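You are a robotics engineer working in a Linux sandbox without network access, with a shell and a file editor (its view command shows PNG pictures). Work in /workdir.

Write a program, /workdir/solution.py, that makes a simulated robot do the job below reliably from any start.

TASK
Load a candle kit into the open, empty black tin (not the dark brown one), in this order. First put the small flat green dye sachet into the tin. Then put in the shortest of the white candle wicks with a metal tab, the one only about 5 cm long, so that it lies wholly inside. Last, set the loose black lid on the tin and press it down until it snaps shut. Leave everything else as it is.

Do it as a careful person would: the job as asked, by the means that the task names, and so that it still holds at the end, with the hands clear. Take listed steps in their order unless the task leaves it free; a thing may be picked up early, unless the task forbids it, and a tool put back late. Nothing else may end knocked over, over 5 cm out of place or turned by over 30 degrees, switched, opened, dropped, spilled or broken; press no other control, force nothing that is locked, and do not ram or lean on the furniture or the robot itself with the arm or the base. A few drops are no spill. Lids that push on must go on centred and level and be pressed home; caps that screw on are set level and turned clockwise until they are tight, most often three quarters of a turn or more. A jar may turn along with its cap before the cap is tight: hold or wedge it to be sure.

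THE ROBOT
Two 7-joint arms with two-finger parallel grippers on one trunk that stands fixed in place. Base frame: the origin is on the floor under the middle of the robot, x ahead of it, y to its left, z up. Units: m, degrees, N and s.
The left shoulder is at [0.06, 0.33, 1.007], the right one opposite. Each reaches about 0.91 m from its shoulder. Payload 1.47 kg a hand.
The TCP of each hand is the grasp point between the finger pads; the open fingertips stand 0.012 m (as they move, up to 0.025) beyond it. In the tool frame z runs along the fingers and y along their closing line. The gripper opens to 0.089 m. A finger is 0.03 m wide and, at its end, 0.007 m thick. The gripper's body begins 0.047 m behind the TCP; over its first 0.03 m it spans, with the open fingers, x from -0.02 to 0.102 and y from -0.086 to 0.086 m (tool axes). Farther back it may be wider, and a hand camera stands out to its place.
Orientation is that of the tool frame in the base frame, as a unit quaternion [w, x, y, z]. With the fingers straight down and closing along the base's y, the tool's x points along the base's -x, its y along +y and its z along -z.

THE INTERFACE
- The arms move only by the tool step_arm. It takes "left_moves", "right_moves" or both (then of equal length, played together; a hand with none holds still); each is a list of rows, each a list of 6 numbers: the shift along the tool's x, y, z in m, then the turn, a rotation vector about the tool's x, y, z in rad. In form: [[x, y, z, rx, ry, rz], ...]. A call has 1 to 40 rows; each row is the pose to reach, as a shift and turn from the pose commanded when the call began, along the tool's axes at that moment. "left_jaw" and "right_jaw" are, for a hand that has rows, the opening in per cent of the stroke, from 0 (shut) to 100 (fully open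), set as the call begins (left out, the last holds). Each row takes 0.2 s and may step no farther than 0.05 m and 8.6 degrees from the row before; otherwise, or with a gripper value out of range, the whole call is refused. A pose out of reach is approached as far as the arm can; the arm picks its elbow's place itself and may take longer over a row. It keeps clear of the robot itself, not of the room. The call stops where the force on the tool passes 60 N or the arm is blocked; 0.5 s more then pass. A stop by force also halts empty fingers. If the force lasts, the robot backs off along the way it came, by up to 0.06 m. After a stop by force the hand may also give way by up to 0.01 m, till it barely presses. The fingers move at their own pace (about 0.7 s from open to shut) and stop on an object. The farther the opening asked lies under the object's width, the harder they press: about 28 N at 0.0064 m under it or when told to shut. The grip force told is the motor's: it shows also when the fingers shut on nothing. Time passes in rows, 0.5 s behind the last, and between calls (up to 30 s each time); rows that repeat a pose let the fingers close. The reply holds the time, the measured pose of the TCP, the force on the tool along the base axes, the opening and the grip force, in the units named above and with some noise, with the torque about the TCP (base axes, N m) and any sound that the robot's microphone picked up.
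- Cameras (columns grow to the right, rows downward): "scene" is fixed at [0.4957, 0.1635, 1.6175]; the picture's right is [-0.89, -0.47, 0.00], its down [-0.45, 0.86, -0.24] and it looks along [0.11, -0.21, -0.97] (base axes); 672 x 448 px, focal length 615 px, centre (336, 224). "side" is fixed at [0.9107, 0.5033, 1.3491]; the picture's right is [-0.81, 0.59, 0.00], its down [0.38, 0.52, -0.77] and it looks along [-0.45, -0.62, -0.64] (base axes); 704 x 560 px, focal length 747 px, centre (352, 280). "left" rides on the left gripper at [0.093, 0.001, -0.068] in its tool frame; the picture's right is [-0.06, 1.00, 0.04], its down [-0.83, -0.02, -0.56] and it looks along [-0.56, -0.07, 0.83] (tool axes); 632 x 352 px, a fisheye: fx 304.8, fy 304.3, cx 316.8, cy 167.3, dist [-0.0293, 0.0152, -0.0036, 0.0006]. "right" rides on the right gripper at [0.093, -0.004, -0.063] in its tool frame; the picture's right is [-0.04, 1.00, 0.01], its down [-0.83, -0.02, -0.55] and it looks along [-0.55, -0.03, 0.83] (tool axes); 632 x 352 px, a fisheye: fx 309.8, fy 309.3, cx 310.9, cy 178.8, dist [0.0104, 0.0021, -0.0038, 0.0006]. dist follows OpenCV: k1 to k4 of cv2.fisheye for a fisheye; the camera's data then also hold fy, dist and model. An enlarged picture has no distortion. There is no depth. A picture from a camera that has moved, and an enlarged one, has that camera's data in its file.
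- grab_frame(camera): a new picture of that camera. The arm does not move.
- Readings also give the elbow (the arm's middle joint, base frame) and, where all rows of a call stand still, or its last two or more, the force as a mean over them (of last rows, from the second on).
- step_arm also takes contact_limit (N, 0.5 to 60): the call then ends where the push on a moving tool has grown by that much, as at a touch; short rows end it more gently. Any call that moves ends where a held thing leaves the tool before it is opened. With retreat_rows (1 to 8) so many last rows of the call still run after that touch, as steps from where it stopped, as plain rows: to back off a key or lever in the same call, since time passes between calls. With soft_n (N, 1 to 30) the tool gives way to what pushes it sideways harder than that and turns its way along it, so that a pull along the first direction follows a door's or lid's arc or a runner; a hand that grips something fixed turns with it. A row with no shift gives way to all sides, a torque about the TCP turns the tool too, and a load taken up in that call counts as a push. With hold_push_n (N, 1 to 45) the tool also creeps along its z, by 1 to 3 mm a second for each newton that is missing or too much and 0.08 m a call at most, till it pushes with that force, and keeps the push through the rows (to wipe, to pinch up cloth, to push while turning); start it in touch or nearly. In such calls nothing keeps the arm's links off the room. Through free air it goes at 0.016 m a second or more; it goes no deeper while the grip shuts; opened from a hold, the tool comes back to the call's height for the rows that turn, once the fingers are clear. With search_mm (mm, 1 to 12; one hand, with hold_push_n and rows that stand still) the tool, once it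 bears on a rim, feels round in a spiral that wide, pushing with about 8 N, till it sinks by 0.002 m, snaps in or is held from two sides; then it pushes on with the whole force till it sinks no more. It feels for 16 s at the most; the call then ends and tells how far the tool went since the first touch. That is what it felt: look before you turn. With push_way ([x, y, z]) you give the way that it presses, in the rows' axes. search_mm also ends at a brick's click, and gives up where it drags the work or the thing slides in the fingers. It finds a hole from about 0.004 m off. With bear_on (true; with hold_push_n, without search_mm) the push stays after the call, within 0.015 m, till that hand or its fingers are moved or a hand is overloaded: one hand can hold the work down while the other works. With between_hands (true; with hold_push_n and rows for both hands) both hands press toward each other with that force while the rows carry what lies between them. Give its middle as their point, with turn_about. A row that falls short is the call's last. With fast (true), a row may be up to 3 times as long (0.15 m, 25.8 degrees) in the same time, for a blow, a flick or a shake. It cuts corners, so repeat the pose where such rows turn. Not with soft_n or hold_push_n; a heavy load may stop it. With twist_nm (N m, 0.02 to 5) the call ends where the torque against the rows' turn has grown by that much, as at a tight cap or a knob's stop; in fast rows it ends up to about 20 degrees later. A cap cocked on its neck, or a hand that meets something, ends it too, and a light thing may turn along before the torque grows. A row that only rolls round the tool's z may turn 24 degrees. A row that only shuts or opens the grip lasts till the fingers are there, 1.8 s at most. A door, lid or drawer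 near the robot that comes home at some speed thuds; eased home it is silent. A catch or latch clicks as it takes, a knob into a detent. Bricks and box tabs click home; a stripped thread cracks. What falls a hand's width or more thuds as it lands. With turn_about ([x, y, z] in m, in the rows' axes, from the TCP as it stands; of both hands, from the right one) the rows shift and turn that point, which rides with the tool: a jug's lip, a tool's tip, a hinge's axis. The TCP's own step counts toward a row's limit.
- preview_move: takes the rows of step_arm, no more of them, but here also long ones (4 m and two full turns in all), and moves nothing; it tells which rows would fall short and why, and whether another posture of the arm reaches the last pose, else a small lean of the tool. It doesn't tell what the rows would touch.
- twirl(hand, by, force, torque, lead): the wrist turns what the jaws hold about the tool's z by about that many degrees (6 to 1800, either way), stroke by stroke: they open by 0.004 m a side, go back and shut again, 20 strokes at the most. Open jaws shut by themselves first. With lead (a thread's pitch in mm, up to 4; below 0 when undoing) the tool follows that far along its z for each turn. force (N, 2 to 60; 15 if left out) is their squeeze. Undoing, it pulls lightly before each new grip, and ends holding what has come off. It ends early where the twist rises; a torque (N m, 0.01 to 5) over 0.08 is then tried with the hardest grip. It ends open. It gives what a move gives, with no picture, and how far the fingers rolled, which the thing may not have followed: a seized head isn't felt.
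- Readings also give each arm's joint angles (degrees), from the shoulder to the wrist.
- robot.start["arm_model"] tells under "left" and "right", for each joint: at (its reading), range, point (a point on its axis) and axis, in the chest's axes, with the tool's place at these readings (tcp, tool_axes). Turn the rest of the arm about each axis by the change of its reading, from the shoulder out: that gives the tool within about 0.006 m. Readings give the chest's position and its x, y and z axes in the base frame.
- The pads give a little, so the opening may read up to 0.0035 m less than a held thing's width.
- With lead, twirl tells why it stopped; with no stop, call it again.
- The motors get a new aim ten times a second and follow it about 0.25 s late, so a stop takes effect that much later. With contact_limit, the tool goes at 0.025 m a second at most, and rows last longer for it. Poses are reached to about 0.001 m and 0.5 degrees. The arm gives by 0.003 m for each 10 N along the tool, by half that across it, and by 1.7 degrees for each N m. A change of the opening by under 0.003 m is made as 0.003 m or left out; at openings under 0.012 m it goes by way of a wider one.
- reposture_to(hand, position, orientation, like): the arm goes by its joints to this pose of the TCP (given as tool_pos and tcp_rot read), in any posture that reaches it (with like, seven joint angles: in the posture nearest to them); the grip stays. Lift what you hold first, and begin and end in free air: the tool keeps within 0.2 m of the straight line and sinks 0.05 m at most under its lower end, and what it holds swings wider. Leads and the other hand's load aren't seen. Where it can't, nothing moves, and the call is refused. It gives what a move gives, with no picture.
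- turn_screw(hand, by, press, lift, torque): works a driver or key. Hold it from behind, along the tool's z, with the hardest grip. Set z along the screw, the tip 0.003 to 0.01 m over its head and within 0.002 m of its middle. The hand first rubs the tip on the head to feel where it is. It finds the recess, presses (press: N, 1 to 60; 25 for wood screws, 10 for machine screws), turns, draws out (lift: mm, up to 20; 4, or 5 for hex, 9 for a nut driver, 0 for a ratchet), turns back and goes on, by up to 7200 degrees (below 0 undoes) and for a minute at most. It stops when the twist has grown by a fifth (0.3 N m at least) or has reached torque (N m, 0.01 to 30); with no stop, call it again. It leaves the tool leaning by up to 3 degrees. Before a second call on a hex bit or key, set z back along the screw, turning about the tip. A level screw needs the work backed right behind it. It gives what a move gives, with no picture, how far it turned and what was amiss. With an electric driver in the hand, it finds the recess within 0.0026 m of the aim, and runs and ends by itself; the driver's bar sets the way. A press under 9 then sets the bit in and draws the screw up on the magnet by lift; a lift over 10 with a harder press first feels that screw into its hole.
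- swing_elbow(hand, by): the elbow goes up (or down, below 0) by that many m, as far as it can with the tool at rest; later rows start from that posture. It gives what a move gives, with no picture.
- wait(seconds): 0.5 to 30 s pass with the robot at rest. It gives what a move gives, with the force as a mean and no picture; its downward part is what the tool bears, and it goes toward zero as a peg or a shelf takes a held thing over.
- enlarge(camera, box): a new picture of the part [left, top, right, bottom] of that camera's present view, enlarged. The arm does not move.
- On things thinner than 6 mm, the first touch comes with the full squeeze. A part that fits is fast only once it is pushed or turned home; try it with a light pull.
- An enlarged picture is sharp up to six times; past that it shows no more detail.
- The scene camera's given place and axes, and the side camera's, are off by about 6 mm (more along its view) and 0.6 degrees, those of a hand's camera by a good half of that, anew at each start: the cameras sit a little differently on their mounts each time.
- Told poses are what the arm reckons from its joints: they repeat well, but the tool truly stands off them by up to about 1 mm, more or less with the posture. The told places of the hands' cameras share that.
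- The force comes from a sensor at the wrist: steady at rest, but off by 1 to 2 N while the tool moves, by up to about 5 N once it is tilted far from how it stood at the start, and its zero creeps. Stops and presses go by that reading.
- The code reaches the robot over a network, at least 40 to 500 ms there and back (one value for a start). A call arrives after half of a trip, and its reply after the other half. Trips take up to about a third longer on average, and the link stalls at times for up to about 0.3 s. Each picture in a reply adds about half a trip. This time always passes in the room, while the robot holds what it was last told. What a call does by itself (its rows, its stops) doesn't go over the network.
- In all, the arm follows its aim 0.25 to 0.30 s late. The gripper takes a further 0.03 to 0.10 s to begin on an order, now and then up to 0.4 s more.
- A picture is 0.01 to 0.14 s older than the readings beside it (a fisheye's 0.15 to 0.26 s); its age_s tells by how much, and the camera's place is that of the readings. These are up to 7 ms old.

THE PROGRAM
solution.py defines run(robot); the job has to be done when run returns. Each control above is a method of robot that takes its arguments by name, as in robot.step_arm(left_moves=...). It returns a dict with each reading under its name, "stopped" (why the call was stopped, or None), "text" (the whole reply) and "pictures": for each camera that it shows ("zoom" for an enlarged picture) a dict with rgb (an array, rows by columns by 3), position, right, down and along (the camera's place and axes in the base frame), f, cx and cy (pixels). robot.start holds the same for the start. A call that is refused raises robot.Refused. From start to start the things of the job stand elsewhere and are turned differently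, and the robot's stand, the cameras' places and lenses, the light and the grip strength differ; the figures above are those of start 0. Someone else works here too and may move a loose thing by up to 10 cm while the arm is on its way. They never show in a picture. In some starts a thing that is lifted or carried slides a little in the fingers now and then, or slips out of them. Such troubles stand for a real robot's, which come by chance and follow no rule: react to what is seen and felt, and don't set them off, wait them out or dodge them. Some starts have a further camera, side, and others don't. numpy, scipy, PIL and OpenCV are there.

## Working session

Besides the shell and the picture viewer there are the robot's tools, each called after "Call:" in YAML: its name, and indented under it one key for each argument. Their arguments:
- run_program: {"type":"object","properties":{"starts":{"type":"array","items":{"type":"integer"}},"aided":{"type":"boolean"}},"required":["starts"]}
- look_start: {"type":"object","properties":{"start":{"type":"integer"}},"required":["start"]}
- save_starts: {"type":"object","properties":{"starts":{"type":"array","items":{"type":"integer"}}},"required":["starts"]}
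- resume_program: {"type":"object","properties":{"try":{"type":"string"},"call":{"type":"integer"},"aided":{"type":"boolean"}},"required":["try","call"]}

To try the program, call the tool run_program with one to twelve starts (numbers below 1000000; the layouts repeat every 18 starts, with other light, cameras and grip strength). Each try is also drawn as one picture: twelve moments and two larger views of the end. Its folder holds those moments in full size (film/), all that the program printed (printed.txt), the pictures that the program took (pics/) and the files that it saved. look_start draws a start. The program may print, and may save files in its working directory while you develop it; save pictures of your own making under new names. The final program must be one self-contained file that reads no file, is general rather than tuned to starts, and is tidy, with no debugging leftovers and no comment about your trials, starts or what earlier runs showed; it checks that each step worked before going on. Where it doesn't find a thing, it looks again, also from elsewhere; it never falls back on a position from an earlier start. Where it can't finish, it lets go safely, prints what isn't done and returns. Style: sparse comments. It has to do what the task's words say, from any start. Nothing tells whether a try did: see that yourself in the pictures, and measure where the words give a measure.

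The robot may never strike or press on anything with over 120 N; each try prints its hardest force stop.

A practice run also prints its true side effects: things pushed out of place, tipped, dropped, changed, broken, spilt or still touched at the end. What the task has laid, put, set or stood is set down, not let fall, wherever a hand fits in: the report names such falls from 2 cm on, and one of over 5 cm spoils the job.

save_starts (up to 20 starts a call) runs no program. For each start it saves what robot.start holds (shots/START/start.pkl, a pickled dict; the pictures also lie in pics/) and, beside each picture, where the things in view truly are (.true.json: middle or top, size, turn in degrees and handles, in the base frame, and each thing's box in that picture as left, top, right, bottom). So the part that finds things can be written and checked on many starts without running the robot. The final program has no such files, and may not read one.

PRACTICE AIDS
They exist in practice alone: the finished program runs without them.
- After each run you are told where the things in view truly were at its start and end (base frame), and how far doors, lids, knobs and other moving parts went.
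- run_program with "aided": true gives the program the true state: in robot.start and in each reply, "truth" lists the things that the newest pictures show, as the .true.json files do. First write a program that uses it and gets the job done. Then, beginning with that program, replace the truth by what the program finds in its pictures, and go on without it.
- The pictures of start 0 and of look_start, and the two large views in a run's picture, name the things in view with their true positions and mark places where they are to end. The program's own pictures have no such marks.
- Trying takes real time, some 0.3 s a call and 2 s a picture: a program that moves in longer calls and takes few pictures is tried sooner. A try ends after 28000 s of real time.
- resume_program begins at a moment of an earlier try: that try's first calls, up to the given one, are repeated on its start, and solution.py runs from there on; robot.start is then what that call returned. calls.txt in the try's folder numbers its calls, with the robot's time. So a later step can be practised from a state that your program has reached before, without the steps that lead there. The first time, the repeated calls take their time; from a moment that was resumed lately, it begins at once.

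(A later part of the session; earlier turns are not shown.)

Call:
run_program:
  starts: [104,105,106,107,108,109,110,111,112,113,114,115]

```text
start 104: the program ran to its end; ended at 250 s after 126 calls; force stops 0; side effects: none; picture: runs/041_start104/film.png
truly, at the start (base frame, m): green dye sachet middle [0.579, 0.173, 0.796], turned 142.0 degrees; black tin middle [0.56, -0.106, 0.814], turned -73.0 degrees; very short tabbed candle wick middle [0.573, 0.087, 0.799], turned -75.0 degrees; dark blue rag middle [0.665, -0.227, 0.802], its own corners [[0.563, -0.172, 0.798], [0.612, -0.15, 0.799], [0.768, -0.222, 0.797], [0.737, -0.175, 0.798]], 55% lying open; black tin lid middle [0.766, -0.098, 0.801], turned -70.0 degrees
truly, at the end (base frame, m): green dye sachet middle [0.566, -0.101, 0.8], turned 118.0 degrees; black tin middle [0.56, -0.106, 0.814], turned -69.0 degrees; very short tabbed candle wick middle [0.56, -0.103, 0.803], turned -152.0 degrees; scale unit key middle [0.58, 0.429, 0.819], slid to -0.0 (shut 0.0, open 0.001); scale tare key middle [0.594, 0.445, 0.819], slid to -0.0 (shut 0.0, open 0.001); scale power key middle [0.608, 0.461, 0.819], slid to -0.0 (shut 0.0, open 0.001); black tin lid middle [0.56, -0.106, 0.829], turned -70.0 degrees; dark blue rag middle [0.665, -0.227, 0.802], its own corners [[0.563, -0.172, 0.798], [0.612, -0.15, 0.799], [0.768, -0.222, 0.797], [0.737, -0.175, 0.798]], 55% lying open; white kitchen scale middle [0.682, 0.417, 0.814], turned -132.0 degrees
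truly, parts that move: scale unit key slides from 0 (shut) to 1 (open) mm: -0 at the start, -0 to -0 on the way, -0 at the end; scale tare key slides from 0 (shut) to 1 (open) mm: -0 at the start, -0 to -0 on the way, -0 at the end; scale power key slides from 0 (shut) to 1 (open) mm: -0 at the start, -0 to -0 on the way, -0 at the end; thermometer power key slides from 0 (shut) to 1 (open) mm: -0 at the start, -0 to -0 on the way, -0 at the end; thermometer unit key slides from 0 (shut) to 1 (open) mm: -0 at the start, -0 to -0 on the way, -0 at the end; lighter button slides from 0 (shut) to 4 (open) mm: -0 at the start, -0 to -0 on the way, -0 at the end
The sachet and the wick are in the tin, and its lid has snapped shut.
calls 127 picks 3 lineups 1 presses 1 tucks 0 drags 0

start 105: the program ran to its end; ended at 254 s after 130 calls; force stops 0; side effects: none; picture: runs/041_start105/film.png
truly, at the start (base frame, m): green dye sachet middle [0.672, 0.014, 0.772], turned -169.0 degrees; black tin middle [0.635, -0.168, 0.79], turned 13.0 degrees; very short tabbed candle wick middle [0.544, -0.155, 0.775], turned -14.0 degrees; dark blue rag middle [0.636, -0.305, 0.778], its own corners [[0.544, -0.239, 0.774], [0.594, -0.223, 0.775], [0.737, -0.313, 0.774], [0.712, -0.263, 0.774]], 55% lying open; scale unit key middle [0.658, 0.218, 0.794], slid to -0.0 (shut 0.0, open 0.001); scale tare key middle [0.658, 0.239, 0.794], slid to -0.0 (shut 0.0, open 0.001); scale power key middle [0.659, 0.26, 0.794], slid to -0.0 (shut 0.0, open 0.001)
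truly, at the end (base frame, m): green dye sachet middle [0.63, -0.166, 0.776], turned -167.0 degrees; black tin middle [0.633, -0.168, 0.79], turned 10.0 degrees; very short tabbed candle wick middle [0.632, -0.16, 0.779], turned 19.0 degrees; dark blue rag middle [0.636, -0.305, 0.778], its own corners [[0.544, -0.239, 0.774], [0.594, -0.223, 0.775], [0.737, -0.313, 0.774], [0.712, -0.263, 0.774]], 55% lying open; black tin lid middle [0.633, -0.168, 0.805], turned -100.0 degrees; scale power key middle [0.659, 0.26, 0.794], slid to -0.0 (shut 0.0, open 0.001); scale tare key middle [0.658, 0.239, 0.794], slid to -0.0 (shut 0.0, open 0.001); scale unit key middle [0.658, 0.218, 0.794], slid to -0.0 (shut 0.0, open 0.001)
truly, parts that move: scale unit key slides from 0 (shut) to 1 (open) mm: -0 at the start, -0 to -0 on the way, -0 at the end; scale tare key slides from 0 (shut) to 1 (open) mm: -0 at the start, -0 to -0 on the way, -0 at the end; scale power key slides from 0 (shut) to 1 (open) mm: -0 at the start, -0 to -0 on the way, -0 at the end; lighter button slides from 0 (shut) to 4 (open) mm: -0 at the start, -0 to -0 on the way, -0 at the end; thermometer power key slides from 0 (shut) to 1 (open) mm: -0 at the start, -0 to -0 on the way, -0 at the end; thermometer unit key slides from 0 (shut) to 1 (open) mm: -0 at the start, -0 to -0 on the way, -0 at the end
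The sachet and the wick are in the tin, and its lid has snapped shut.
calls 131 picks 4 lineups 1 presses 1 tucks 0 drags 0

start 106: the program ran to its end; ended at 280 s after 145 calls; force stops 0; side effects: none; picture: runs/041_start106/film.png
truly, at the start (base frame, m): green dye sachet middle [0.611, 0.194, 0.796], turned 82.0 degrees; black tin middle [0.507, 0.011, 0.814], turned 101.0 degrees; very short tabbed candle wick middle [0.674, 0.134, 0.799], turned 64.0 degrees; scale unit key middle [0.521, 0.409, 0.819], slid to -0.0 (shut 0.0, open 0.001); scale tare key middle [0.524, 0.43, 0.819], slid to -0.0 (shut 0.0, open 0.001); scale power key middle [0.527, 0.451, 0.819], slid to -0.0 (shut 0.0, open 0.001); white paper serviette middle [0.659, 0.279, 0.797], its own corners [[0.582, 0.3, 0.796], [0.589, 0.308, 0.796], [0.72, 0.332, 0.797], [0.71, 0.337, 0.796]], 53% lying open; white kitchen scale middle [0.612, 0.456, 0.814], turned -98.0 degrees; wick sticker middle [0.751, 0.269, 0.796], turned -84.0 degrees
truly, at the end (base frame, m): green dye sachet middle [0.508, 0.014, 0.801], turned 54.0 degrees; black tin middle [0.507, 0.014, 0.814], turned 100.0 degrees; very short tabbed candle wick middle [0.507, 0.01, 0.804], turned -38.0 degrees; scale unit key middle [0.521, 0.409, 0.819], slid to -0.0 (shut 0.0, open 0.001); scale tare key middle [0.524, 0.43, 0.819], slid to -0.0 (shut 0.0, open 0.001); scale power key middle [0.527, 0.451, 0.819], slid to -0.0 (shut 0.0, open 0.001); white kitchen scale middle [0.612, 0.456, 0.814], turned -98.0 degrees; white paper serviette middle [0.659, 0.278, 0.798], its own corners [[0.582, 0.3, 0.796], [0.588, 0.306, 0.796], [0.719, 0.33, 0.797], [0.711, 0.335, 0.796]], 53% lying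 open
truly, parts that move: scale unit key slides from 0 (shut) to 1 (open) mm: -0 at the start, -0 to -0 on the way, -0 at the end; scale tare key slides from 0 (shut) to 1 (open) mm: -0 at the start, -0 to -0 on the way, -0 at the end; scale power key slides from 0 (shut) to 1 (open) mm: -0 at the start, -0 to -0 on the way, -0 at the end; thermometer power key slides from 0 (shut) to 1 (open) mm: -0 at the start, -0 to -0 on the way, -0 at the end; thermometer unit key slides from 0 (shut) to 1 (open) mm: -0 at the start, -0 to -0 on the way, -0 at the end; lighter button slides from 0 (shut) to 4 (open) mm: -0 at the start, -0 to -0 on the way, -0 at the end
The sachet and the wick are in the tin, and its lid has snapped shut.
calls 146 picks 4 lineups 1 presses 1 tucks 0 drags 0

start 107: the program ran to its end; ended at 289 s after 162 calls; force stops 0; side effects: none; picture: runs/041_start107/film.png
truly, at the start (base frame, m): green dye sachet middle [0.629, -0.162, 0.694], turned 25.0 degrees; black tin middle [0.696, -0.072, 0.71], turned 160.0 degrees; very short tabbed candle wick middle [0.624, 0.052, 0.696], turned -119.0 degrees; dark blue rag middle [0.67, -0.287, 0.699], its own corners [[0.585, -0.231, 0.695], [0.629, -0.215, 0.696], [0.759, -0.29, 0.695], [0.736, -0.246, 0.695]], 55% lying open; scale unit key middle [0.637, 0.239, 0.714], slid to -0.0 (shut 0.0, open 0.001); scale tare key middle [0.638, 0.258, 0.714], slid to -0.0 (shut 0.0, open 0.001); waxy gold tin middle [0.816, -0.31, 0.712], turned -121.0 degrees; scale power key middle [0.639, 0.277, 0.714], slid to -0.0 (shut 0.0, open 0.001); black tin lid middle [0.77, -0.175, 0.698], turned -129.0 degrees; white paper serviette middle [0.715, 0.101, 0.695], its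 own corners [[0.65, 0.129, 0.693], [0.658, 0.136, 0.693], [0.775, 0.139, 0.694], [0.767, 0.144, 0.694]], 53% lying open; probe sheath middle [0.85, -0.239, 0.699], turned 89.0 degrees; white kitchen scale middle [0.713, 0.287, 0.709], turned -94.0 degrees; thermometer unit key middle [0.851, -0.166, 0.706], slid to -0.0 (shut 0.0, open 0.001); gold tin lid middle [0.923, -0.258, 0.73], turned -94.0 degrees; wick sticker middle [0.799, 0.08, 0.693], turned -154.0 degrees; thermometer power key middle [0.851, -0.131, 0.706], slid to -0.0 (shut 0.0, open 0.001)
truly, at the end (base frame, m): green dye sachet middle [0.689, -0.072, 0.698], turned 65.0 degrees; black tin middle [0.695, -0.074, 0.71], turned 161.0 degrees; very short tabbed candle wick middle [0.689, -0.078, 0.7], turned 158.0 degrees; scale power key middle [0.639, 0.277, 0.714], slid to -0.0 (shut 0.0, open 0.001); scale tare key middle [0.638, 0.258, 0.714], slid to -0.0 (shut 0.0, open 0.001); scale unit key middle [0.637, 0.239, 0.714], slid to -0.0 (shut 0.0, open 0.001); dark blue rag middle [0.67, -0.287, 0.699], its own corners [[0.585, -0.231, 0.695], [0.629, -0.215, 0.696], [0.759, -0.29, 0.695], [0.736, -0.246, 0.695]], 55% lying open; crumpled tissue middle [0.71, 0.505, 0.705]; white kitchen scale middle [0.713, 0.287, 0.709], turned -94.0 degrees
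truly, parts that move: scale unit key slides from 0 (shut) to 1 (open) mm: -0 at the start, -0 to -0 on the way, -0 at the end; scale tare key slides from 0 (shut) to 1 (open) mm: -0 at the start, -0 to -0 on the way, -0 at the end; scale power key slides from 0 (shut) to 1 (open) mm: -0 at the start, -0 to -0 on the way, -0 at the end; thermometer unit key slides from 0 (shut) to 1 (open) mm: -0 at the start, -0 to -0 on the way, -0 at the end; thermometer power key slides from 0 (shut) to 1 (open) mm: -0 at the start, -0 to -0 on the way, -0 at the end; lighter button slides from 0 (shut) to 4 (open) mm: -0 at the start, -0 to -0 on the way, -0 at the end
The sachet and the wick are in the tin, and its lid has snapped shut.
calls 163 picks 4 lineups 1 presses 1 tucks 0 drags 0

start 108: the program ran to its end; ended at 250 s after 138 calls; force stops 0; side effects: none; picture: runs/041_start108/film.png
truly, at the start (base frame, m): green dye sachet middle [0.754, 0.102, 0.721], turned -76.0 degrees; black tin middle [0.584, 0.111, 0.738], turned -15.0 degrees; very short tabbed candle wick middle [0.631, -0.064, 0.724], turned 131.0 degrees; scale unit key middle [0.638, 0.307, 0.742], slid to -0.0 (shut 0.0, open 0.001); scale tare key middle [0.637, 0.327, 0.742], slid to -0.0 (shut 0.0, open 0.001); scale power key middle [0.637, 0.346, 0.742], slid to -0.0 (shut 0.0, open 0.001); dark blue rag middle [0.699, -0.179, 0.727], its own corners [[0.607, -0.13, 0.723], [0.651, -0.11, 0.724], [0.792, -0.174, 0.723], [0.764, -0.132, 0.723]], 55% lying open
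truly, at the end (base frame, m): green dye sachet middle [0.584, 0.108, 0.725], turned -113.0 degrees; black tin middle [0.585, 0.108, 0.738], turned -16.0 degrees; very short tabbed candle wick middle [0.586, 0.11, 0.728], turned 153.0 degrees; scale power key middle [0.637, 0.346, 0.742], slid to -0.0 (shut 0.0, open 0.001); scale tare key middle [0.637, 0.327, 0.742], slid to -0.0 (shut 0.0, open 0.001); scale unit key middle [0.638, 0.307, 0.742], slid to -0.0 (shut 0.0, open 0.001)
truly, parts that move: scale unit key slides from 0 (shut) to 1 (open) mm: -0 at the start, -0 to -0 on the way, -0 at the end; scale tare key slides from 0 (shut) to 1 (open) mm: -0 at the start, -0 to -0 on the way, -0 at the end; scale power key slides from 0 (shut) to 1 (open) mm: -0 at the start, -0 to -0 on the way, -0 at the end; lighter button slides from 0 (shut) to 4 (open) mm: -0 at the start, -0 to -0 on the way, -0 at the end; thermometer power key slides from 0 (shut) to 1 (open) mm: -0 at the start, -0 to -0 on the way, -0 at the end; thermometer unit key slides from 0 (shut) to 1 (open) mm: -0 at the start, -0 to -0 on the way, -0 at the end
The sachet and the wick are in the tin, and its lid has snapped shut.
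calls 139 picks 3 lineups 1 presses 1 tucks 0 drags 0

start 109: the program ran to its end; ended at 280 s after 150 calls; force stops 0; side effects: none; picture: runs/041_start109/film.png
truly, at the start (base frame, m): green dye sachet middle [0.685, -0.086, 0.706], turned 53.0 degrees; black tin middle [0.618, 0.0, 0.722], turned 108.0 degrees; very short tabbed candle wick middle [0.644, 0.109, 0.708], turned -51.0 degrees; scale unit key middle [0.639, 0.28, 0.726], slid to -0.0 (shut 0.0, open 0.001); scale tare key middle [0.635, 0.299, 0.726], slid to -0.0 (shut 0.0, open 0.001); scale power key middle [0.631, 0.317, 0.726], slid to -0.0 (shut 0.0, open 0.001); white paper serviette middle [0.717, 0.2, 0.707], its own corners [[0.648, 0.221, 0.705], [0.655, 0.228, 0.706], [0.774, 0.245, 0.706], [0.765, 0.249, 0.706]], 53% lying open; white kitchen scale middle [0.701, 0.348, 0.722], turned -78.0 degrees; dark blue rag middle [0.714, -0.198, 0.712], its own corners [[0.622, -0.151, 0.707], [0.665, -0.13, 0.708], [0.806, -0.191, 0.707], [0.777, -0.15, 0.707]], 55% lying open
truly, at the end (base frame, m): green dye sachet middle [0.618, -0.003, 0.71], turned 60.0 degrees; black tin middle [0.617, -0.002, 0.722], turned 109.0 degrees; very short tabbed candle wick middle [0.615, -0.003, 0.716], turned -30.0 degrees; scale power key middle [0.631, 0.317, 0.726], slid to -0.0 (shut 0.0, open 0.001); scale tare key middle [0.635, 0.299, 0.726], slid to -0.0 (shut 0.0, open 0.001); scale unit key middle [0.639, 0.28, 0.726], slid to -0.0 (shut 0.0, open 0.001); white kitchen scale middle [0.701, 0.348, 0.722], turned -78.0 degrees
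truly, parts that move: scale unit key slides from 0 (shut) to 1 (open) mm: -0 at the start, -0 to -0 on the way, -0 at the end; scale tare key slides from 0 (shut) to 1 (open) mm: -0 at the start, -0 to -0 on the way, -0 at the end; scale power key slides from 0 (shut) to 1 (open) mm: -0 at the start, -0 to -0 on the way, -0 at the end; thermometer power key slides from 0 (shut) to 1 (open) mm: -0 at the start, -0 to -0 on the way, -0 at the end; thermometer unit key slides from 0 (shut) to 1 (open) mm: -0 at the start, -0 to -0 on the way, -0 at the end; lighter button slides from 0 (shut) to 4 (open) mm: -0 at the start, -0 to -0 on the way, -0 at the end
The sachet and the wick are in the tin, and its lid has snapped shut.
calls 151 picks 3 lineups 1 presses 1 tucks 0 drags 0

start 110: the program ran to its end; ended at 287 s after 148 calls; force stops 0; side effects: none; picture: runs/041_start110/film.png
truly, at the start (base frame, m): green dye sachet middle [0.684, -0.02, 0.768], turned 29.0 degrees; black tin middle [0.665, -0.13, 0.785], turned 48.0 degrees; very short tabbed candle wick middle [0.622, 0.077, 0.77], turned 2.0 degrees
truly, at the end (base frame, m): green dye sachet middle [0.673, -0.131, 0.772], turned 52.0 degrees; black tin middle [0.667, -0.131, 0.785], turned 49.0 degrees; very short tabbed candle wick middle [0.67, -0.135, 0.775], turned -47.0 degrees
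truly, parts that move: thermometer unit key slides from 0 (shut) to 1 (open) mm: -0 at the start, -0 to -0 on the way, -0 at the end; thermometer power key slides from 0 (shut) to 1 (open) mm: -0 at the start, -0 to -0 on the way, -0 at the end; scale unit key slides from 0 (shut) to 1 (open) mm: -0 at the start, -0 to -0 on the way, -0 at the end; scale tare key slides from 0 (shut) to 1 (open) mm: -0 at the start, -0 to -0 on the way, -0 at the end; scale power key slides from 0 (shut) to 1 (open) mm: -0 at the start, -0 to -0 on the way, -0 at the end; lighter button slides from 0 (shut) to 4 (open) mm: -0 at the start, -0 to -0 on the way, -0 at the end
The sachet and the wick are in the tin, and its lid has snapped shut.
calls 149 picks 3 lineups 1 presses 1 tucks 0 drags 0

start 111: the program ran to its end; ended at 199 s after 112 calls; force stops 0; side effects: none; picture: runs/041_start111/film.png
truly, at the start (base frame, m): green dye sachet middle [0.645, -0.024, 0.692], turned -54.0 degrees; black tin middle [0.565, -0.063, 0.708], turned 107.0 degrees; very short tabbed candle wick middle [0.559, 0.025, 0.694], turned 28.0 degrees; scale unit key middle [0.595, 0.299, 0.712], slid to -0.0 (shut 0.0, open 0.001); scale tare key middle [0.595, 0.318, 0.712], slid to -0.0 (shut 0.0, open 0.001); scale power key middle [0.596, 0.337, 0.712], slid to -0.0 (shut 0.0, open 0.001); dark blue rag middle [0.663, -0.182, 0.697], its own corners [[0.574, -0.135, 0.693], [0.616, -0.115, 0.694], [0.752, -0.177, 0.693], [0.725, -0.136, 0.693]], 55% lying open; white paper serviette middle [0.674, 0.207, 0.693], its own corners [[0.606, 0.229, 0.691], [0.613, 0.236, 0.692], [0.73, 0.249, 0.692], [0.721, 0.254, 0.692]], 53% lying open; white kitchen scale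 middle [0.669, 0.35, 0.707], turned -91.0 degrees
truly, at the end (base frame, m): green dye sachet middle [0.56, -0.061, 0.696], turned -63.0 degrees; black tin middle [0.562, -0.066, 0.708], turned 108.0 degrees; very short tabbed candle wick middle [0.564, -0.067, 0.699], turned 29.0 degrees; scale power key middle [0.596, 0.337, 0.712], slid to -0.0 (shut 0.0, open 0.001); scale tare key middle [0.595, 0.318, 0.712], slid to -0.0 (shut 0.0, open 0.001); scale unit key middle [0.595, 0.299, 0.712], slid to -0.0 (shut 0.0, open 0.001); white kitchen scale middle [0.669, 0.35, 0.707], turned -91.0 degrees
truly, parts that move: scale unit key slides from 0 (shut) to 1 (open) mm: -0 at the start, -0 to -0 on the way, -0 at the end; scale tare key slides from 0 (shut) to 1 (open) mm: -0 at the start, -0 to -0 on the way, -0 at the end; scale power key slides from 0 (shut) to 1 (open) mm: -0 at the start, -0 to -0 on the way, -0 at the end; thermometer power key slides from 0 (shut) to 1 (open) mm: -0 at the start, -0 to -0 on the way, -0 at the end; thermometer unit key slides from 0 (shut) to 1 (open) mm: -0 at the start, -0 to -0 on the way, -0 at the end; lighter button slides from 0 (shut) to 4 (open) mm: -0 at the start, -0 to -0 on the way, -0 at the end
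The sachet and the wick are in the tin, and its lid has snapped shut.
calls 113 picks 3 lineups 1 presses 1 tucks 0 drags 0

start 112: the program ran to its end; ended at 225 s after 115 calls; force stops 0; side effects: none; picture: runs/041_start112/film.png
truly, at the start (base frame, m): green dye sachet middle [0.649, -0.047, 0.694], turned 17.0 degrees; black tin middle [0.611, 0.065, 0.709], turned -68.0 degrees; very short tabbed candle wick middle [0.632, -0.095, 0.696], turned -3.0 degrees; scale unit key middle [0.642, 0.248, 0.713], slid to -0.0 (shut 0.0, open 0.001); scale tare key middle [0.641, 0.267, 0.713], slid to -0.0 (shut 0.0, open 0.001); dark blue rag middle [0.715, -0.218, 0.699], its own corners [[0.628, -0.169, 0.695], [0.67, -0.15, 0.696], [0.804, -0.215, 0.695], [0.778, -0.174, 0.695]], 55% lying open; scale power key middle [0.64, 0.286, 0.713], slid to -0.0 (shut 0.0, open 0.001); white kitchen scale middle [0.712, 0.303, 0.709], turned -88.0 degrees; white paper serviette middle [0.736, 0.166, 0.695], its own corners [[0.67, 0.19, 0.693], [0.677, 0.196, 0.693], [0.792, 0.207, 0.694], [0.784, 0.212, 0.694]], 53% lying open; black tin lid middle [0.799, -0.105, 0.698], turned -143.0 degrees
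truly, at the end (base frame, m): green dye sachet middle [0.609, 0.063, 0.697], turned 34.0 degrees; black tin middle [0.61, 0.063, 0.709], turned -69.0 degrees; very short tabbed candle wick middle [0.614, 0.063, 0.7], turned 35.0 degrees; scale power key middle [0.64, 0.286, 0.713], slid to -0.0 (shut 0.0, open 0.001); scale tare key middle [0.641, 0.267, 0.713], slid to -0.0 (shut 0.0, open 0.001); scale unit key middle [0.642, 0.248, 0.713], slid to -0.0 (shut 0.0, open 0.001)
truly, parts that move: scale unit key slides from 0 (shut) to 1 (open) mm: -0 at the start, -0 to -0 on the way, -0 at the end; scale tare key slides from 0 (shut) to 1 (open) mm: -0 at the start, -0 to -0 on the way, -0 at the end; scale power key slides from 0 (shut) to 1 (open) mm: -0 at the start, -0 to -0 on the way, -0 at the end; thermometer power key slides from 0 (shut) to 1 (open) mm: -0 at the start, -0 to -0 on the way, -0 at the end; thermometer unit key slides from 0 (shut) to 1 (open) mm: -0 at the start, -0 to -0 on the way, -0 at the end; lighter button slides from 0 (shut) to 4 (open) mm: -0 at the start, -0 to -0 on the way, -0 at the end
The sachet and the wick are in the tin, and its lid has snapped shut.
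calls 116 picks 3 lineups 1 presses 1 tucks 0 drags 0

start 113: the program ran to its end; ended at 349 s after 184 calls; force stops 0; side effects: none; picture: runs/041_start113/film.png
truly, at the start (base frame, m): green dye sachet middle [0.622, 0.064, 0.678], turned -63.0 degrees; black tin middle [0.583, -0.041, 0.693], turned 41.0 degrees; very short tabbed candle wick middle [0.646, 0.109, 0.68], turned 81.0 degrees; dark blue rag middle [0.68, -0.267, 0.683], its own corners [[0.598, -0.21, 0.679], [0.641, -0.196, 0.68], [0.767, -0.272, 0.679], [0.745, -0.229, 0.679]], 55% lying open; scale power key middle [0.671, 0.247, 0.697], slid to -0.0 (shut 0.0, open 0.001); scale tare key middle [0.676, 0.229, 0.697], slid to -0.0 (shut 0.0, open 0.001); scale unit key middle [0.682, 0.212, 0.697], slid to -0.0 (shut 0.0, open 0.001); black tin lid middle [0.774, -0.163, 0.682], turned -90.0 degrees
truly, at the end (base frame, m): green dye sachet middle [0.575, -0.022, 0.681], turned -60.0 degrees; black tin middle [0.574, -0.022, 0.693], turned 43.0 degrees; very short tabbed candle wick middle [0.574, -0.018, 0.684], turned 139.0 degrees; dark blue rag middle [0.68, -0.267, 0.683], its own corners [[0.598, -0.21, 0.679], [0.641, -0.196, 0.68], [0.767, -0.272, 0.679], [0.745, -0.229, 0.679]], 55% lying open
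truly, parts that move: scale power key slides from 0 (shut) to 1 (open) mm: -0 at the start, -0 to -0 on the way, -0 at the end; scale tare key slides from 0 (shut) to 1 (open) mm: -0 at the start, -0 to -0 on the way, -0 at the end; scale unit key slides from 0 (shut) to 1 (open) mm: -0 at the start, -0 to -0 on the way, -0 at the end; thermometer power key slides from 0 (shut) to 1 (open) mm: -0 at the start, -0 to -0 on the way, -0 at the end; thermometer unit key slides from 0 (shut) to 1 (open) mm: -0 at the start, -0 to -0 on the way, -0 at the end
The sachet and the wick are in the tin, and its lid has snapped shut.
calls 185 picks 4 lineups 3 presses 1 tucks 0 drags 0

start 114: the program ran to its end; ended at 200 s after 112 calls; force stops 0; side effects: none; picture: runs/041_start114/film.png
truly, at the start (base frame, m): green dye sachet middle [0.532, 0.024, 0.68], turned 109.0 degrees; black tin middle [0.564, -0.059, 0.696], turned 28.0 degrees; very short tabbed candle wick middle [0.629, 0.009, 0.683], turned 0.0 degrees; dark blue rag middle [0.63, -0.239, 0.686], its own corners [[0.55, -0.181, 0.682], [0.593, -0.168, 0.683], [0.718, -0.246, 0.682], [0.697, -0.203, 0.682]], 55% lying open; waxy gold tin middle [0.777, -0.271, 0.698], turned -131.0 degrees; black tin lid middle [0.729, -0.128, 0.685], turned -109.0 degrees; scale unit key middle [0.621, 0.284, 0.7], slid to -0.0 (shut 0.0, open 0.001); probe sheath middle [0.808, -0.2, 0.686], turned 88.0 degrees; scale tare key middle [0.626, 0.302, 0.7], slid to -0.0 (shut 0.0, open 0.001); scale power key middle [0.631, 0.32, 0.7], slid to -0.0 (shut 0.0, open 0.001); gold tin lid middle [0.87, -0.224, 0.716], turned -113.0 degrees; shut gold tin middle [0.87, -0.224, 0.7], turned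 -113.0 degrees; probe thermometer middle [0.812, -0.144, 0.686], turned 113.0 degrees; white paper serviette middle [0.69, 0.137, 0.681], its own corners [[0.628, 0.167, 0.68], [0.635, 0.173, 0.68], [0.751, 0.172, 0.681], [0.743, 0.177, 0.68]], 53% lying open; copper tin lid middle [0.852, -0.161, 0.687], turned -99.0 degrees; wooden craft stick middle [0.811, -0.004, 0.733], turned -138.0 degrees
truly, at the end (base frame, m): green dye sachet middle [0.563, -0.063, 0.684], turned 121.0 degrees; black tin middle [0.564, -0.061, 0.696], turned 30.0 degrees; very short tabbed candle wick middle [0.568, -0.063, 0.687], turned 27.0 degrees; scale power key middle [0.631, 0.32, 0.7], slid to -0.0 (shut 0.0, open 0.001); scale tare key middle [0.626, 0.302, 0.7], slid to -0.0 (shut 0.0, open 0.001); scale unit key middle [0.621, 0.284, 0.7], slid to -0.0 (shut 0.0, open 0.001); dark blue rag middle [0.63, -0.239, 0.686], its own corners [[0.55, -0.181, 0.682], [0.593, -0.168, 0.683], [0.718, -0.246, 0.682], [0.697, -0.203, 0.682]], 55% lying open
truly, parts that move: scale unit key slides from 0 (shut) to 1 (open) mm: -0 at the start, -0 to -0 on the way, -0 at the end; scale tare key slides from 0 (shut) to 1 (open) mm: -0 at the start, -0 to -0 on the way, -0 at the end; scale power key slides from 0 (shut) to 1 (open) mm: -0 at the start, -0 to -0 on the way, -0 at the end; lighter button slides from 0 (shut) to 4 (open) mm: -0 at the start, -0 to -0 on the way, -0 at the end; thermometer power key slides from 0 (shut) to 1 (open) mm: -0 at the start, -0 to -0 on the way, -0 at the end; thermometer unit key slides from 0 (shut) to 1 (open) mm: -0 at the start, -0 to -0 on the way, -0 at the end
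The sachet and the wick are in the tin, and its lid has snapped shut.
calls 113 picks 3 lineups 1 presses 1 tucks 0 drags 0

start 115: the program ran to its end; ended at 227 s after 116 calls; force stops 0; side effects: none; picture: runs/041_start115/film.png
truly, at the start (base frame, m): green dye sachet middle [0.711, 0.171, 0.723], turned -12.0 degrees; black tin middle [0.615, 0.136, 0.739], turned 81.0 degrees; very short tabbed candle wick middle [0.595, 0.057, 0.725], turned 110.0 degrees; dark blue rag middle [0.719, -0.143, 0.729], its own corners [[0.626, -0.096, 0.724], [0.669, -0.075, 0.725], [0.811, -0.136, 0.724], [0.782, -0.094, 0.724]], 55% lying open; scale unit key middle [0.613, 0.377, 0.743], slid to -0.0 (shut 0.0, open 0.001); scale tare key middle [0.618, 0.396, 0.743], slid to -0.0 (shut 0.0, open 0.001); scale power key middle [0.622, 0.415, 0.743], slid to -0.0 (shut 0.0, open 0.001)
truly, at the end (base frame, m): green dye sachet middle [0.617, 0.137, 0.727], turned -20.0 degrees; black tin middle [0.615, 0.135, 0.739], turned 81.0 degrees; very short tabbed candle wick middle [0.616, 0.139, 0.73], turned 154.0 degrees; scale unit key middle [0.613, 0.377, 0.743], slid to -0.0 (shut 0.0, open 0.001); scale tare key middle [0.618, 0.396, 0.743], slid to -0.0 (shut 0.0, open 0.001); scale power key middle [0.622, 0.415, 0.743], slid to -0.0 (shut 0.0, open 0.001)
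truly, parts that move: scale unit key slides from 0 (shut) to 1 (open) mm: -0 at the start, -0 to -0 on the way, -0 at the end; scale tare key slides from 0 (shut) to 1 (open) mm: -0 at the start, -0 to -0 on the way, -0 at the end; scale power key slides from 0 (shut) to 1 (open) mm: -0 at the start, -0 to -0 on the way, -0 at the end; thermometer power key slides from 0 (shut) to 1 (open) mm: -0 at the start, -0 to -0 on the way, -0 at the end; lighter button slides from 0 (shut) to 4 (open) mm: -0 at the start, -0 to -0 on the way, -0 at the end; thermometer unit key slides from 0 (shut) to 1 (open) mm: -0 at the start, -0 to -0 on the way, -0 at the end
The sachet and the wick are in the tin, and its lid has snapped shut.
calls 117 picks 3 lineups 1 presses 1 tucks 0 drags 0
```

```bash
cd /workdir && ls runs | tail -15 && for s in 105 106; do echo "== $s"; cat runs/041_start$s/printed.txt; grep -vE '^ *[0-9]* *\. |=fit' runs/041_start$s/trace.txt | cut -c1-150 | head -90; done
```

```text
038_start99
039_start91
040_start91
041_start104
041_start105
041_start106
041_start107
041_start108
041_start109
041_start110
041_start111
041_start112
041_start113
041_start114
041_start115
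== 105
The sachet and the wick are in the tin, and its lid has snapped shut.
calls 131 picks 4 lineups 1 presses 1 tucks 0 drags 0
  3 survey  [[ 0.7495 -0.184   0.767 ]
 [ 0.64   -0.172   0.767 ]
 [ 0.6751  0.01    0.767 ]
 21  set_table  0.7730000000000001
 21 locate  tin
 21  inspect  <tin [ 0.6365 -0.1655  0.773 ] d68.0 s0.97 y0>
 23   confirm  <tin [ 0.6342 -0.1653  0.773 ] d68.7 s1.00 y0>
 25   =confirm  -> True
 25  =inspect  -> <tin [ 0.6342 -0.1653  0.773 ] d68.7 s1.00 y0>
 25 =locate  -> <tin [ 0.6342 -0.1653  0.773 ] d68.7 s1.00 y0>
 25 locate  sachet
 25  inspect  <sachet [0.6717 0.0159 0.773 ] d34.8 s0.07 y11>
 27   confirm  <sachet [0.671  0.0161 0.773 ] d35.4 s0.04 y11>
 29   =confirm  -> True
 29  =inspect  -> <sachet [0.671  0.0161 0.773 ] d35.4 s0.04 y11>
 29 =locate  -> <sachet [0.671  0.0161 0.773 ] d35.4 s0.04 y11>
 29 pick  <sachet [0.671  0.0161 0.773 ] d35.4 s0.04 y11> 0
 29  reach_for  <G <[0.6715 0.0162 0.8017] y11 t25> o40 c1.0>
 32   set_table  0.7724348556302537
 32  =reach_for  -> True
 32  pinch  <G <[0.6715 0.0162 0.8012] y11 t25> o40 c1.0> 0
 34  =pinch  -> True
 35 =pick  -> True
 35 place_sachet 
 35  carry_over_tin  <[ 0.6348 -0.1651  0.8626] y16 t25>
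 36  =carry_over_tin  -> False
 36 =place_sachet  -> False
 36 put_back 
 41 is_inside  sachet False
 41  locate  tin
 41   inspect  <tin [ 0.6342 -0.1653  0.7724] d68.7 s1.00 y0>
 44   =inspect  -> <tin [ 0.6339 -0.1651  0.7724] d68.9 s1.00 y0>
 44  =locate  -> <tin [ 0.6339 -0.1651  0.7724] d68.9 s1.00 y0>
 44 =is_inside  -> False
 44 locate  sachet
 44  inspect  <sachet [0.671  0.0161 0.7724] d35.4 s0.04 y11>
 46  =inspect  -> <sachet [0.6724 0.0029 0.7724] d35.6 s0.04 y8>
 46 =locate  -> <sachet [0.6724 0.0029 0.7724] d35.6 s0.04 y8>
 46 pick  <sachet [0.6724 0.0029 0.7724] d35.6 s0.04 y8> 1
 46  reach_for  <G <[0.6729 0.003  0.8012] y8 t25> o40 c1.0>
 49   set_table  0.7721582898011792
 49  =reach_for  -> True
 49  pinch  <G <[0.6729 0.003  0.8009] y8 t25> o40 c1.0> 1
 51  =pinch  -> True
 52 =pick  -> True
 52 place_sachet 
 52  carry_over_tin  <[ 0.6345 -0.165   0.8624] y16 t25>
 55  =carry_over_tin  -> True
 58 =place_sachet  -> True
 58 put_back 
 58 is_inside  sachet True
 58  locate  tin
 58   inspect  <tin [ 0.6339 -0.1651  0.7722] d68.9 s1.00 y0>
 61   =inspect  -> <tin [ 0.6343 -0.1652  0.7722] d69.0 s1.00 y0>
 61  =locate  -> <tin [ 0.6343 -0.1652  0.7722] d69.0 s1.00 y0>
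 61 =is_inside  -> True
 61 locate  wick
 61  inspect  <wick [ 0.5418 -0.1504  0.7722] d53.5 s6.60 y169>
 63   confirm  <wick [ 0.5439 -0.1504  0.7722] d49.2 s8.88 y166>
 65   =confirm  -> True
 65  =inspect  -> <wick [ 0.5439 -0.1504  0.7722] d49.2 s8.88 y166>
 65 =locate  -> <wick [ 0.5439 -0.1504  0.7722] d49.2 s8.88 y166>
 65 pick  <wick [ 0.5439 -0.1504  0.7722] d49.2 s8.88 y166> 0
 65  reach_for  <G <[ 0.5439 -0.1504  0.7965] y-14 t0> o24 c0.0>
 68   set_table  0.7726846920469205
 68  =reach_for  -> True
 68  pinch  <G <[ 0.5439 -0.1504  0.7971] y-14 t0> o24 c0.0> 0
 70  =pinch  -> True
 71 =pick  -> True
 71 place_wick 
 71  carry_over_tin  <[ 0.6286 -0.1668  0.8546] y16 t14>
 74  =carry_over_tin  -> True
 82 =place_wick  -> True
 82 put_back 
 82 is_inside  wick True
 82  locate  tin
 82   inspect  <tin [ 0.6343 -0.1652  0.7727] d69.0 s1.00 y0>
 85   =inspect  -> <tin [ 0.6341 -0.1654  0.7727] d68.8 s1.00 y0>
 85  =locate  -> <tin [ 0.6341 -0.1654  0.7727] d68.8 s1.00 y0>
 85 =is_inside  -> True
 85 locate  lid
 85  inspect  <lid [ 0.7485 -0.1765  0.7727] d71.0 s2.91 y0>
 87   confirm  <lid [ 0.748  -0.1784  0.7727] d71.6 s1.00 y0>
 89   =confirm  -> True
 89  =inspect  -> <lid [ 0.748  -0.1784  0.7727] d71.6 s1.00 y0>
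 89 =locate  -> <lid [ 0.748  -0.1784  0.7727] d71.6 s1.00 y0>
 89 pick  <lid [ 0.748  -0.1784  0.7727] d71.6 s1.00 y0> 0
 89  reach_for  <G <[ 0.7492 -0.1784  0.7959] y0 t28> o86 c0.0>
 92   set_table  0.7722451318724507
 92  =reach_for  -> True
== 106
The sachet and the wick are in the tin, and its lid has snapped shut.
calls 146 picks 4 lineups 1 presses 1 tucks 0 drags 0
  3 survey  [[ 0.73   -0.0165  0.7847]
 [ 0.4915  0.009   0.7847]
 [ 0.5926  0.1926  0.7847]
 22  set_table  0.7947000000000002
 22 locate  tin
 22  inspect  <tin [0.5115 0.013  0.7947] d65.0 s0.62 y0>
 24   confirm  <tin [0.5081 0.0112 0.7947] d68.2 s0.62 y0>
 26   =confirm  -> True
 26  =inspect  -> <tin [0.5081 0.0112 0.7947] d68.2 s0.62 y0>
 26 =locate  -> <tin [0.5081 0.0112 0.7947] d68.2 s0.62 y0>
 26 locate  sachet
 28  survey  [[0.611  0.1952 0.7947]
 [0.5081 0.0112 0.7947]]
 46  inspect  <sachet [0.611  0.1952 0.7947] d36.8 s0.08 y82>
 48   confirm  <sachet [0.6109 0.1939 0.7947] d36.2 s0.03 y81>
 50   =confirm  -> True
 50  =inspect  -> <sachet [0.6109 0.1939 0.7947] d36.2 s0.03 y81>
 50 =locate  -> <sachet [0.6109 0.1939 0.7947] d36.2 s0.03 y81>
 50 locate  tin
 50  inspect  <tin [0.5081 0.0112 0.7947] d68.2 s0.62 y0>
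 52  =inspect  -> <tin [0.5081 0.0115 0.7947] d68.1 s0.59 y0>
 52 =locate  -> <tin [0.5081 0.0115 0.7947] d68.1 s0.59 y0>
 52 locate  sachet
 52  inspect  <sachet [0.6109 0.1939 0.7947] d36.2 s0.03 y81>
 54  =inspect  -> <sachet [0.611  0.1939 0.7947] d36.3 s0.03 y82>
 54 =locate  -> <sachet [0.611  0.1939 0.7947] d36.3 s0.03 y82>
 54 pick  <sachet [0.611  0.1939 0.7947] d36.3 s0.03 y82> 0
 54  reach_for  <G <[0.6117 0.1938 0.8231] y-8 t25> o45 c0.0>
 57   set_table  0.7950073064850246
 57  =reach_for  -> True
 57  pinch  <G <[0.6117 0.1938 0.8234] y-8 t25> o45 c0.0> 0
 60  =pinch  -> False
 63 =pick  -> False
 63 locate  sachet
 63  inspect  <sachet [0.611  0.1939 0.795 ] d36.3 s0.03 y82>
 66  =inspect  -> <sachet [0.6127 0.1971 0.795 ] d36.3 s0.03 y80>
 66 =locate  -> <sachet [0.6127 0.1971 0.795 ] d36.3 s0.03 y80>
 66 pick  <sachet [0.6127 0.1971 0.795 ] d36.3 s0.03 y80> 1
 66  reach_for  <G <[0.6134 0.197  0.8234] y-10 t25> o45 c0.0>
 69   set_table  0.7952826805729897
 69  =reach_for  -> True
 69  pinch  <G <[0.6134 0.197  0.8237] y-10 t25> o45 c0.0> 1
 71  =pinch  -> True
 72 =pick  -> True
 72 place_sachet 
 72  carry_over_tin  <[0.5087 0.0111 0.885 ] y-35 t25>
 75  =carry_over_tin  -> True
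 78 =place_sachet  -> True
 78 put_back 
 78 is_inside  sachet True
 78  locate  tin
 78   inspect  <tin [0.5081 0.0115 0.7953] d68.1 s0.59 y0>
 81   =inspect  -> <tin [0.5079 0.0114 0.7953] d67.9 s0.65 y0>
 81  =locate  -> <tin [0.5079 0.0114 0.7953] d67.9 s0.65 y0>
 81 =is_inside  -> True
 81 locate  wick
 81  inspect  <wick [0.6721 0.1353 0.7953] d51.5 s20.14 y65>
 83   confirm  <wick [0.671  0.1346 0.7953] d51.9 s7.61 y65>
 85   =confirm  -> True
 85  =inspect  -> <wick [0.671  0.1346 0.7953] d51.9 s7.61 y65>
 85 =locate  -> <wick [0.671  0.1346 0.7953] d51.9 s7.61 y65>
 85 pick  <wick [0.671  0.1346 0.7953] d51.9 s7.61 y65> 0
 85  reach_for  <G <[0.671  0.1346 0.8197] y65 t0> o24 c0.4>
 88   set_table  0.7957954777690834
 88  =reach_for  -> True
 88  pinch  <G <[0.671  0.1346 0.8202] y65 t0> o24 c0.4> 0
 90  =pinch  -> True
 91 =pick  -> True
 91 place_wick 
 91  carry_over_tin  <[0.5031 0.0148 0.8771] y-35 t14>
 94  =carry_over_tin  -> True
102 =place_wick  -> True
102 put_back 
102 is_inside  wick True
102  locate  tin
102   inspect  <tin [0.5079 0.0114 0.7958] d67.9 s0.65 y0>
105   =inspect  -> <tin [0.5079 0.0113 0.7958] d67.9 s0.59 y0>
105  =locate  -> <tin [0.5079 0.0113 0.7958] d67.9 s0.59 y0>
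105 =is_inside  -> True
105 locate  lid
105  inspect  <lid [ 0.749  -0.015   0.7958] d71.0 s3.94 y0>
107   confirm  <lid [ 0.7495 -0.0185  0.7958] d72.3 s1.00 y0>
109   =confirm  -> True
109  =inspect  -> <lid [ 0.7495 -0.0185  0.7958] d72.3 s1.00 y0>
109 =locate  -> <lid [ 0.7495 -0.0185  0.7958] d72.3 s1.00 y0>
109 pick  <lid [ 0.7495 -0.0185  0.7958] d72.3 s1.00 y0> 0
109  reach_for  <G <[ 0.7509 -0.0185  0.8188] y0 t28> o86 c0.0>
112   set_table  0.7967481913974033
112  =reach_for  -> True
112  clasp  <G <[ 0.7509 -0.0185  0.8198] y0 t28> o86 c0.0> 0
```

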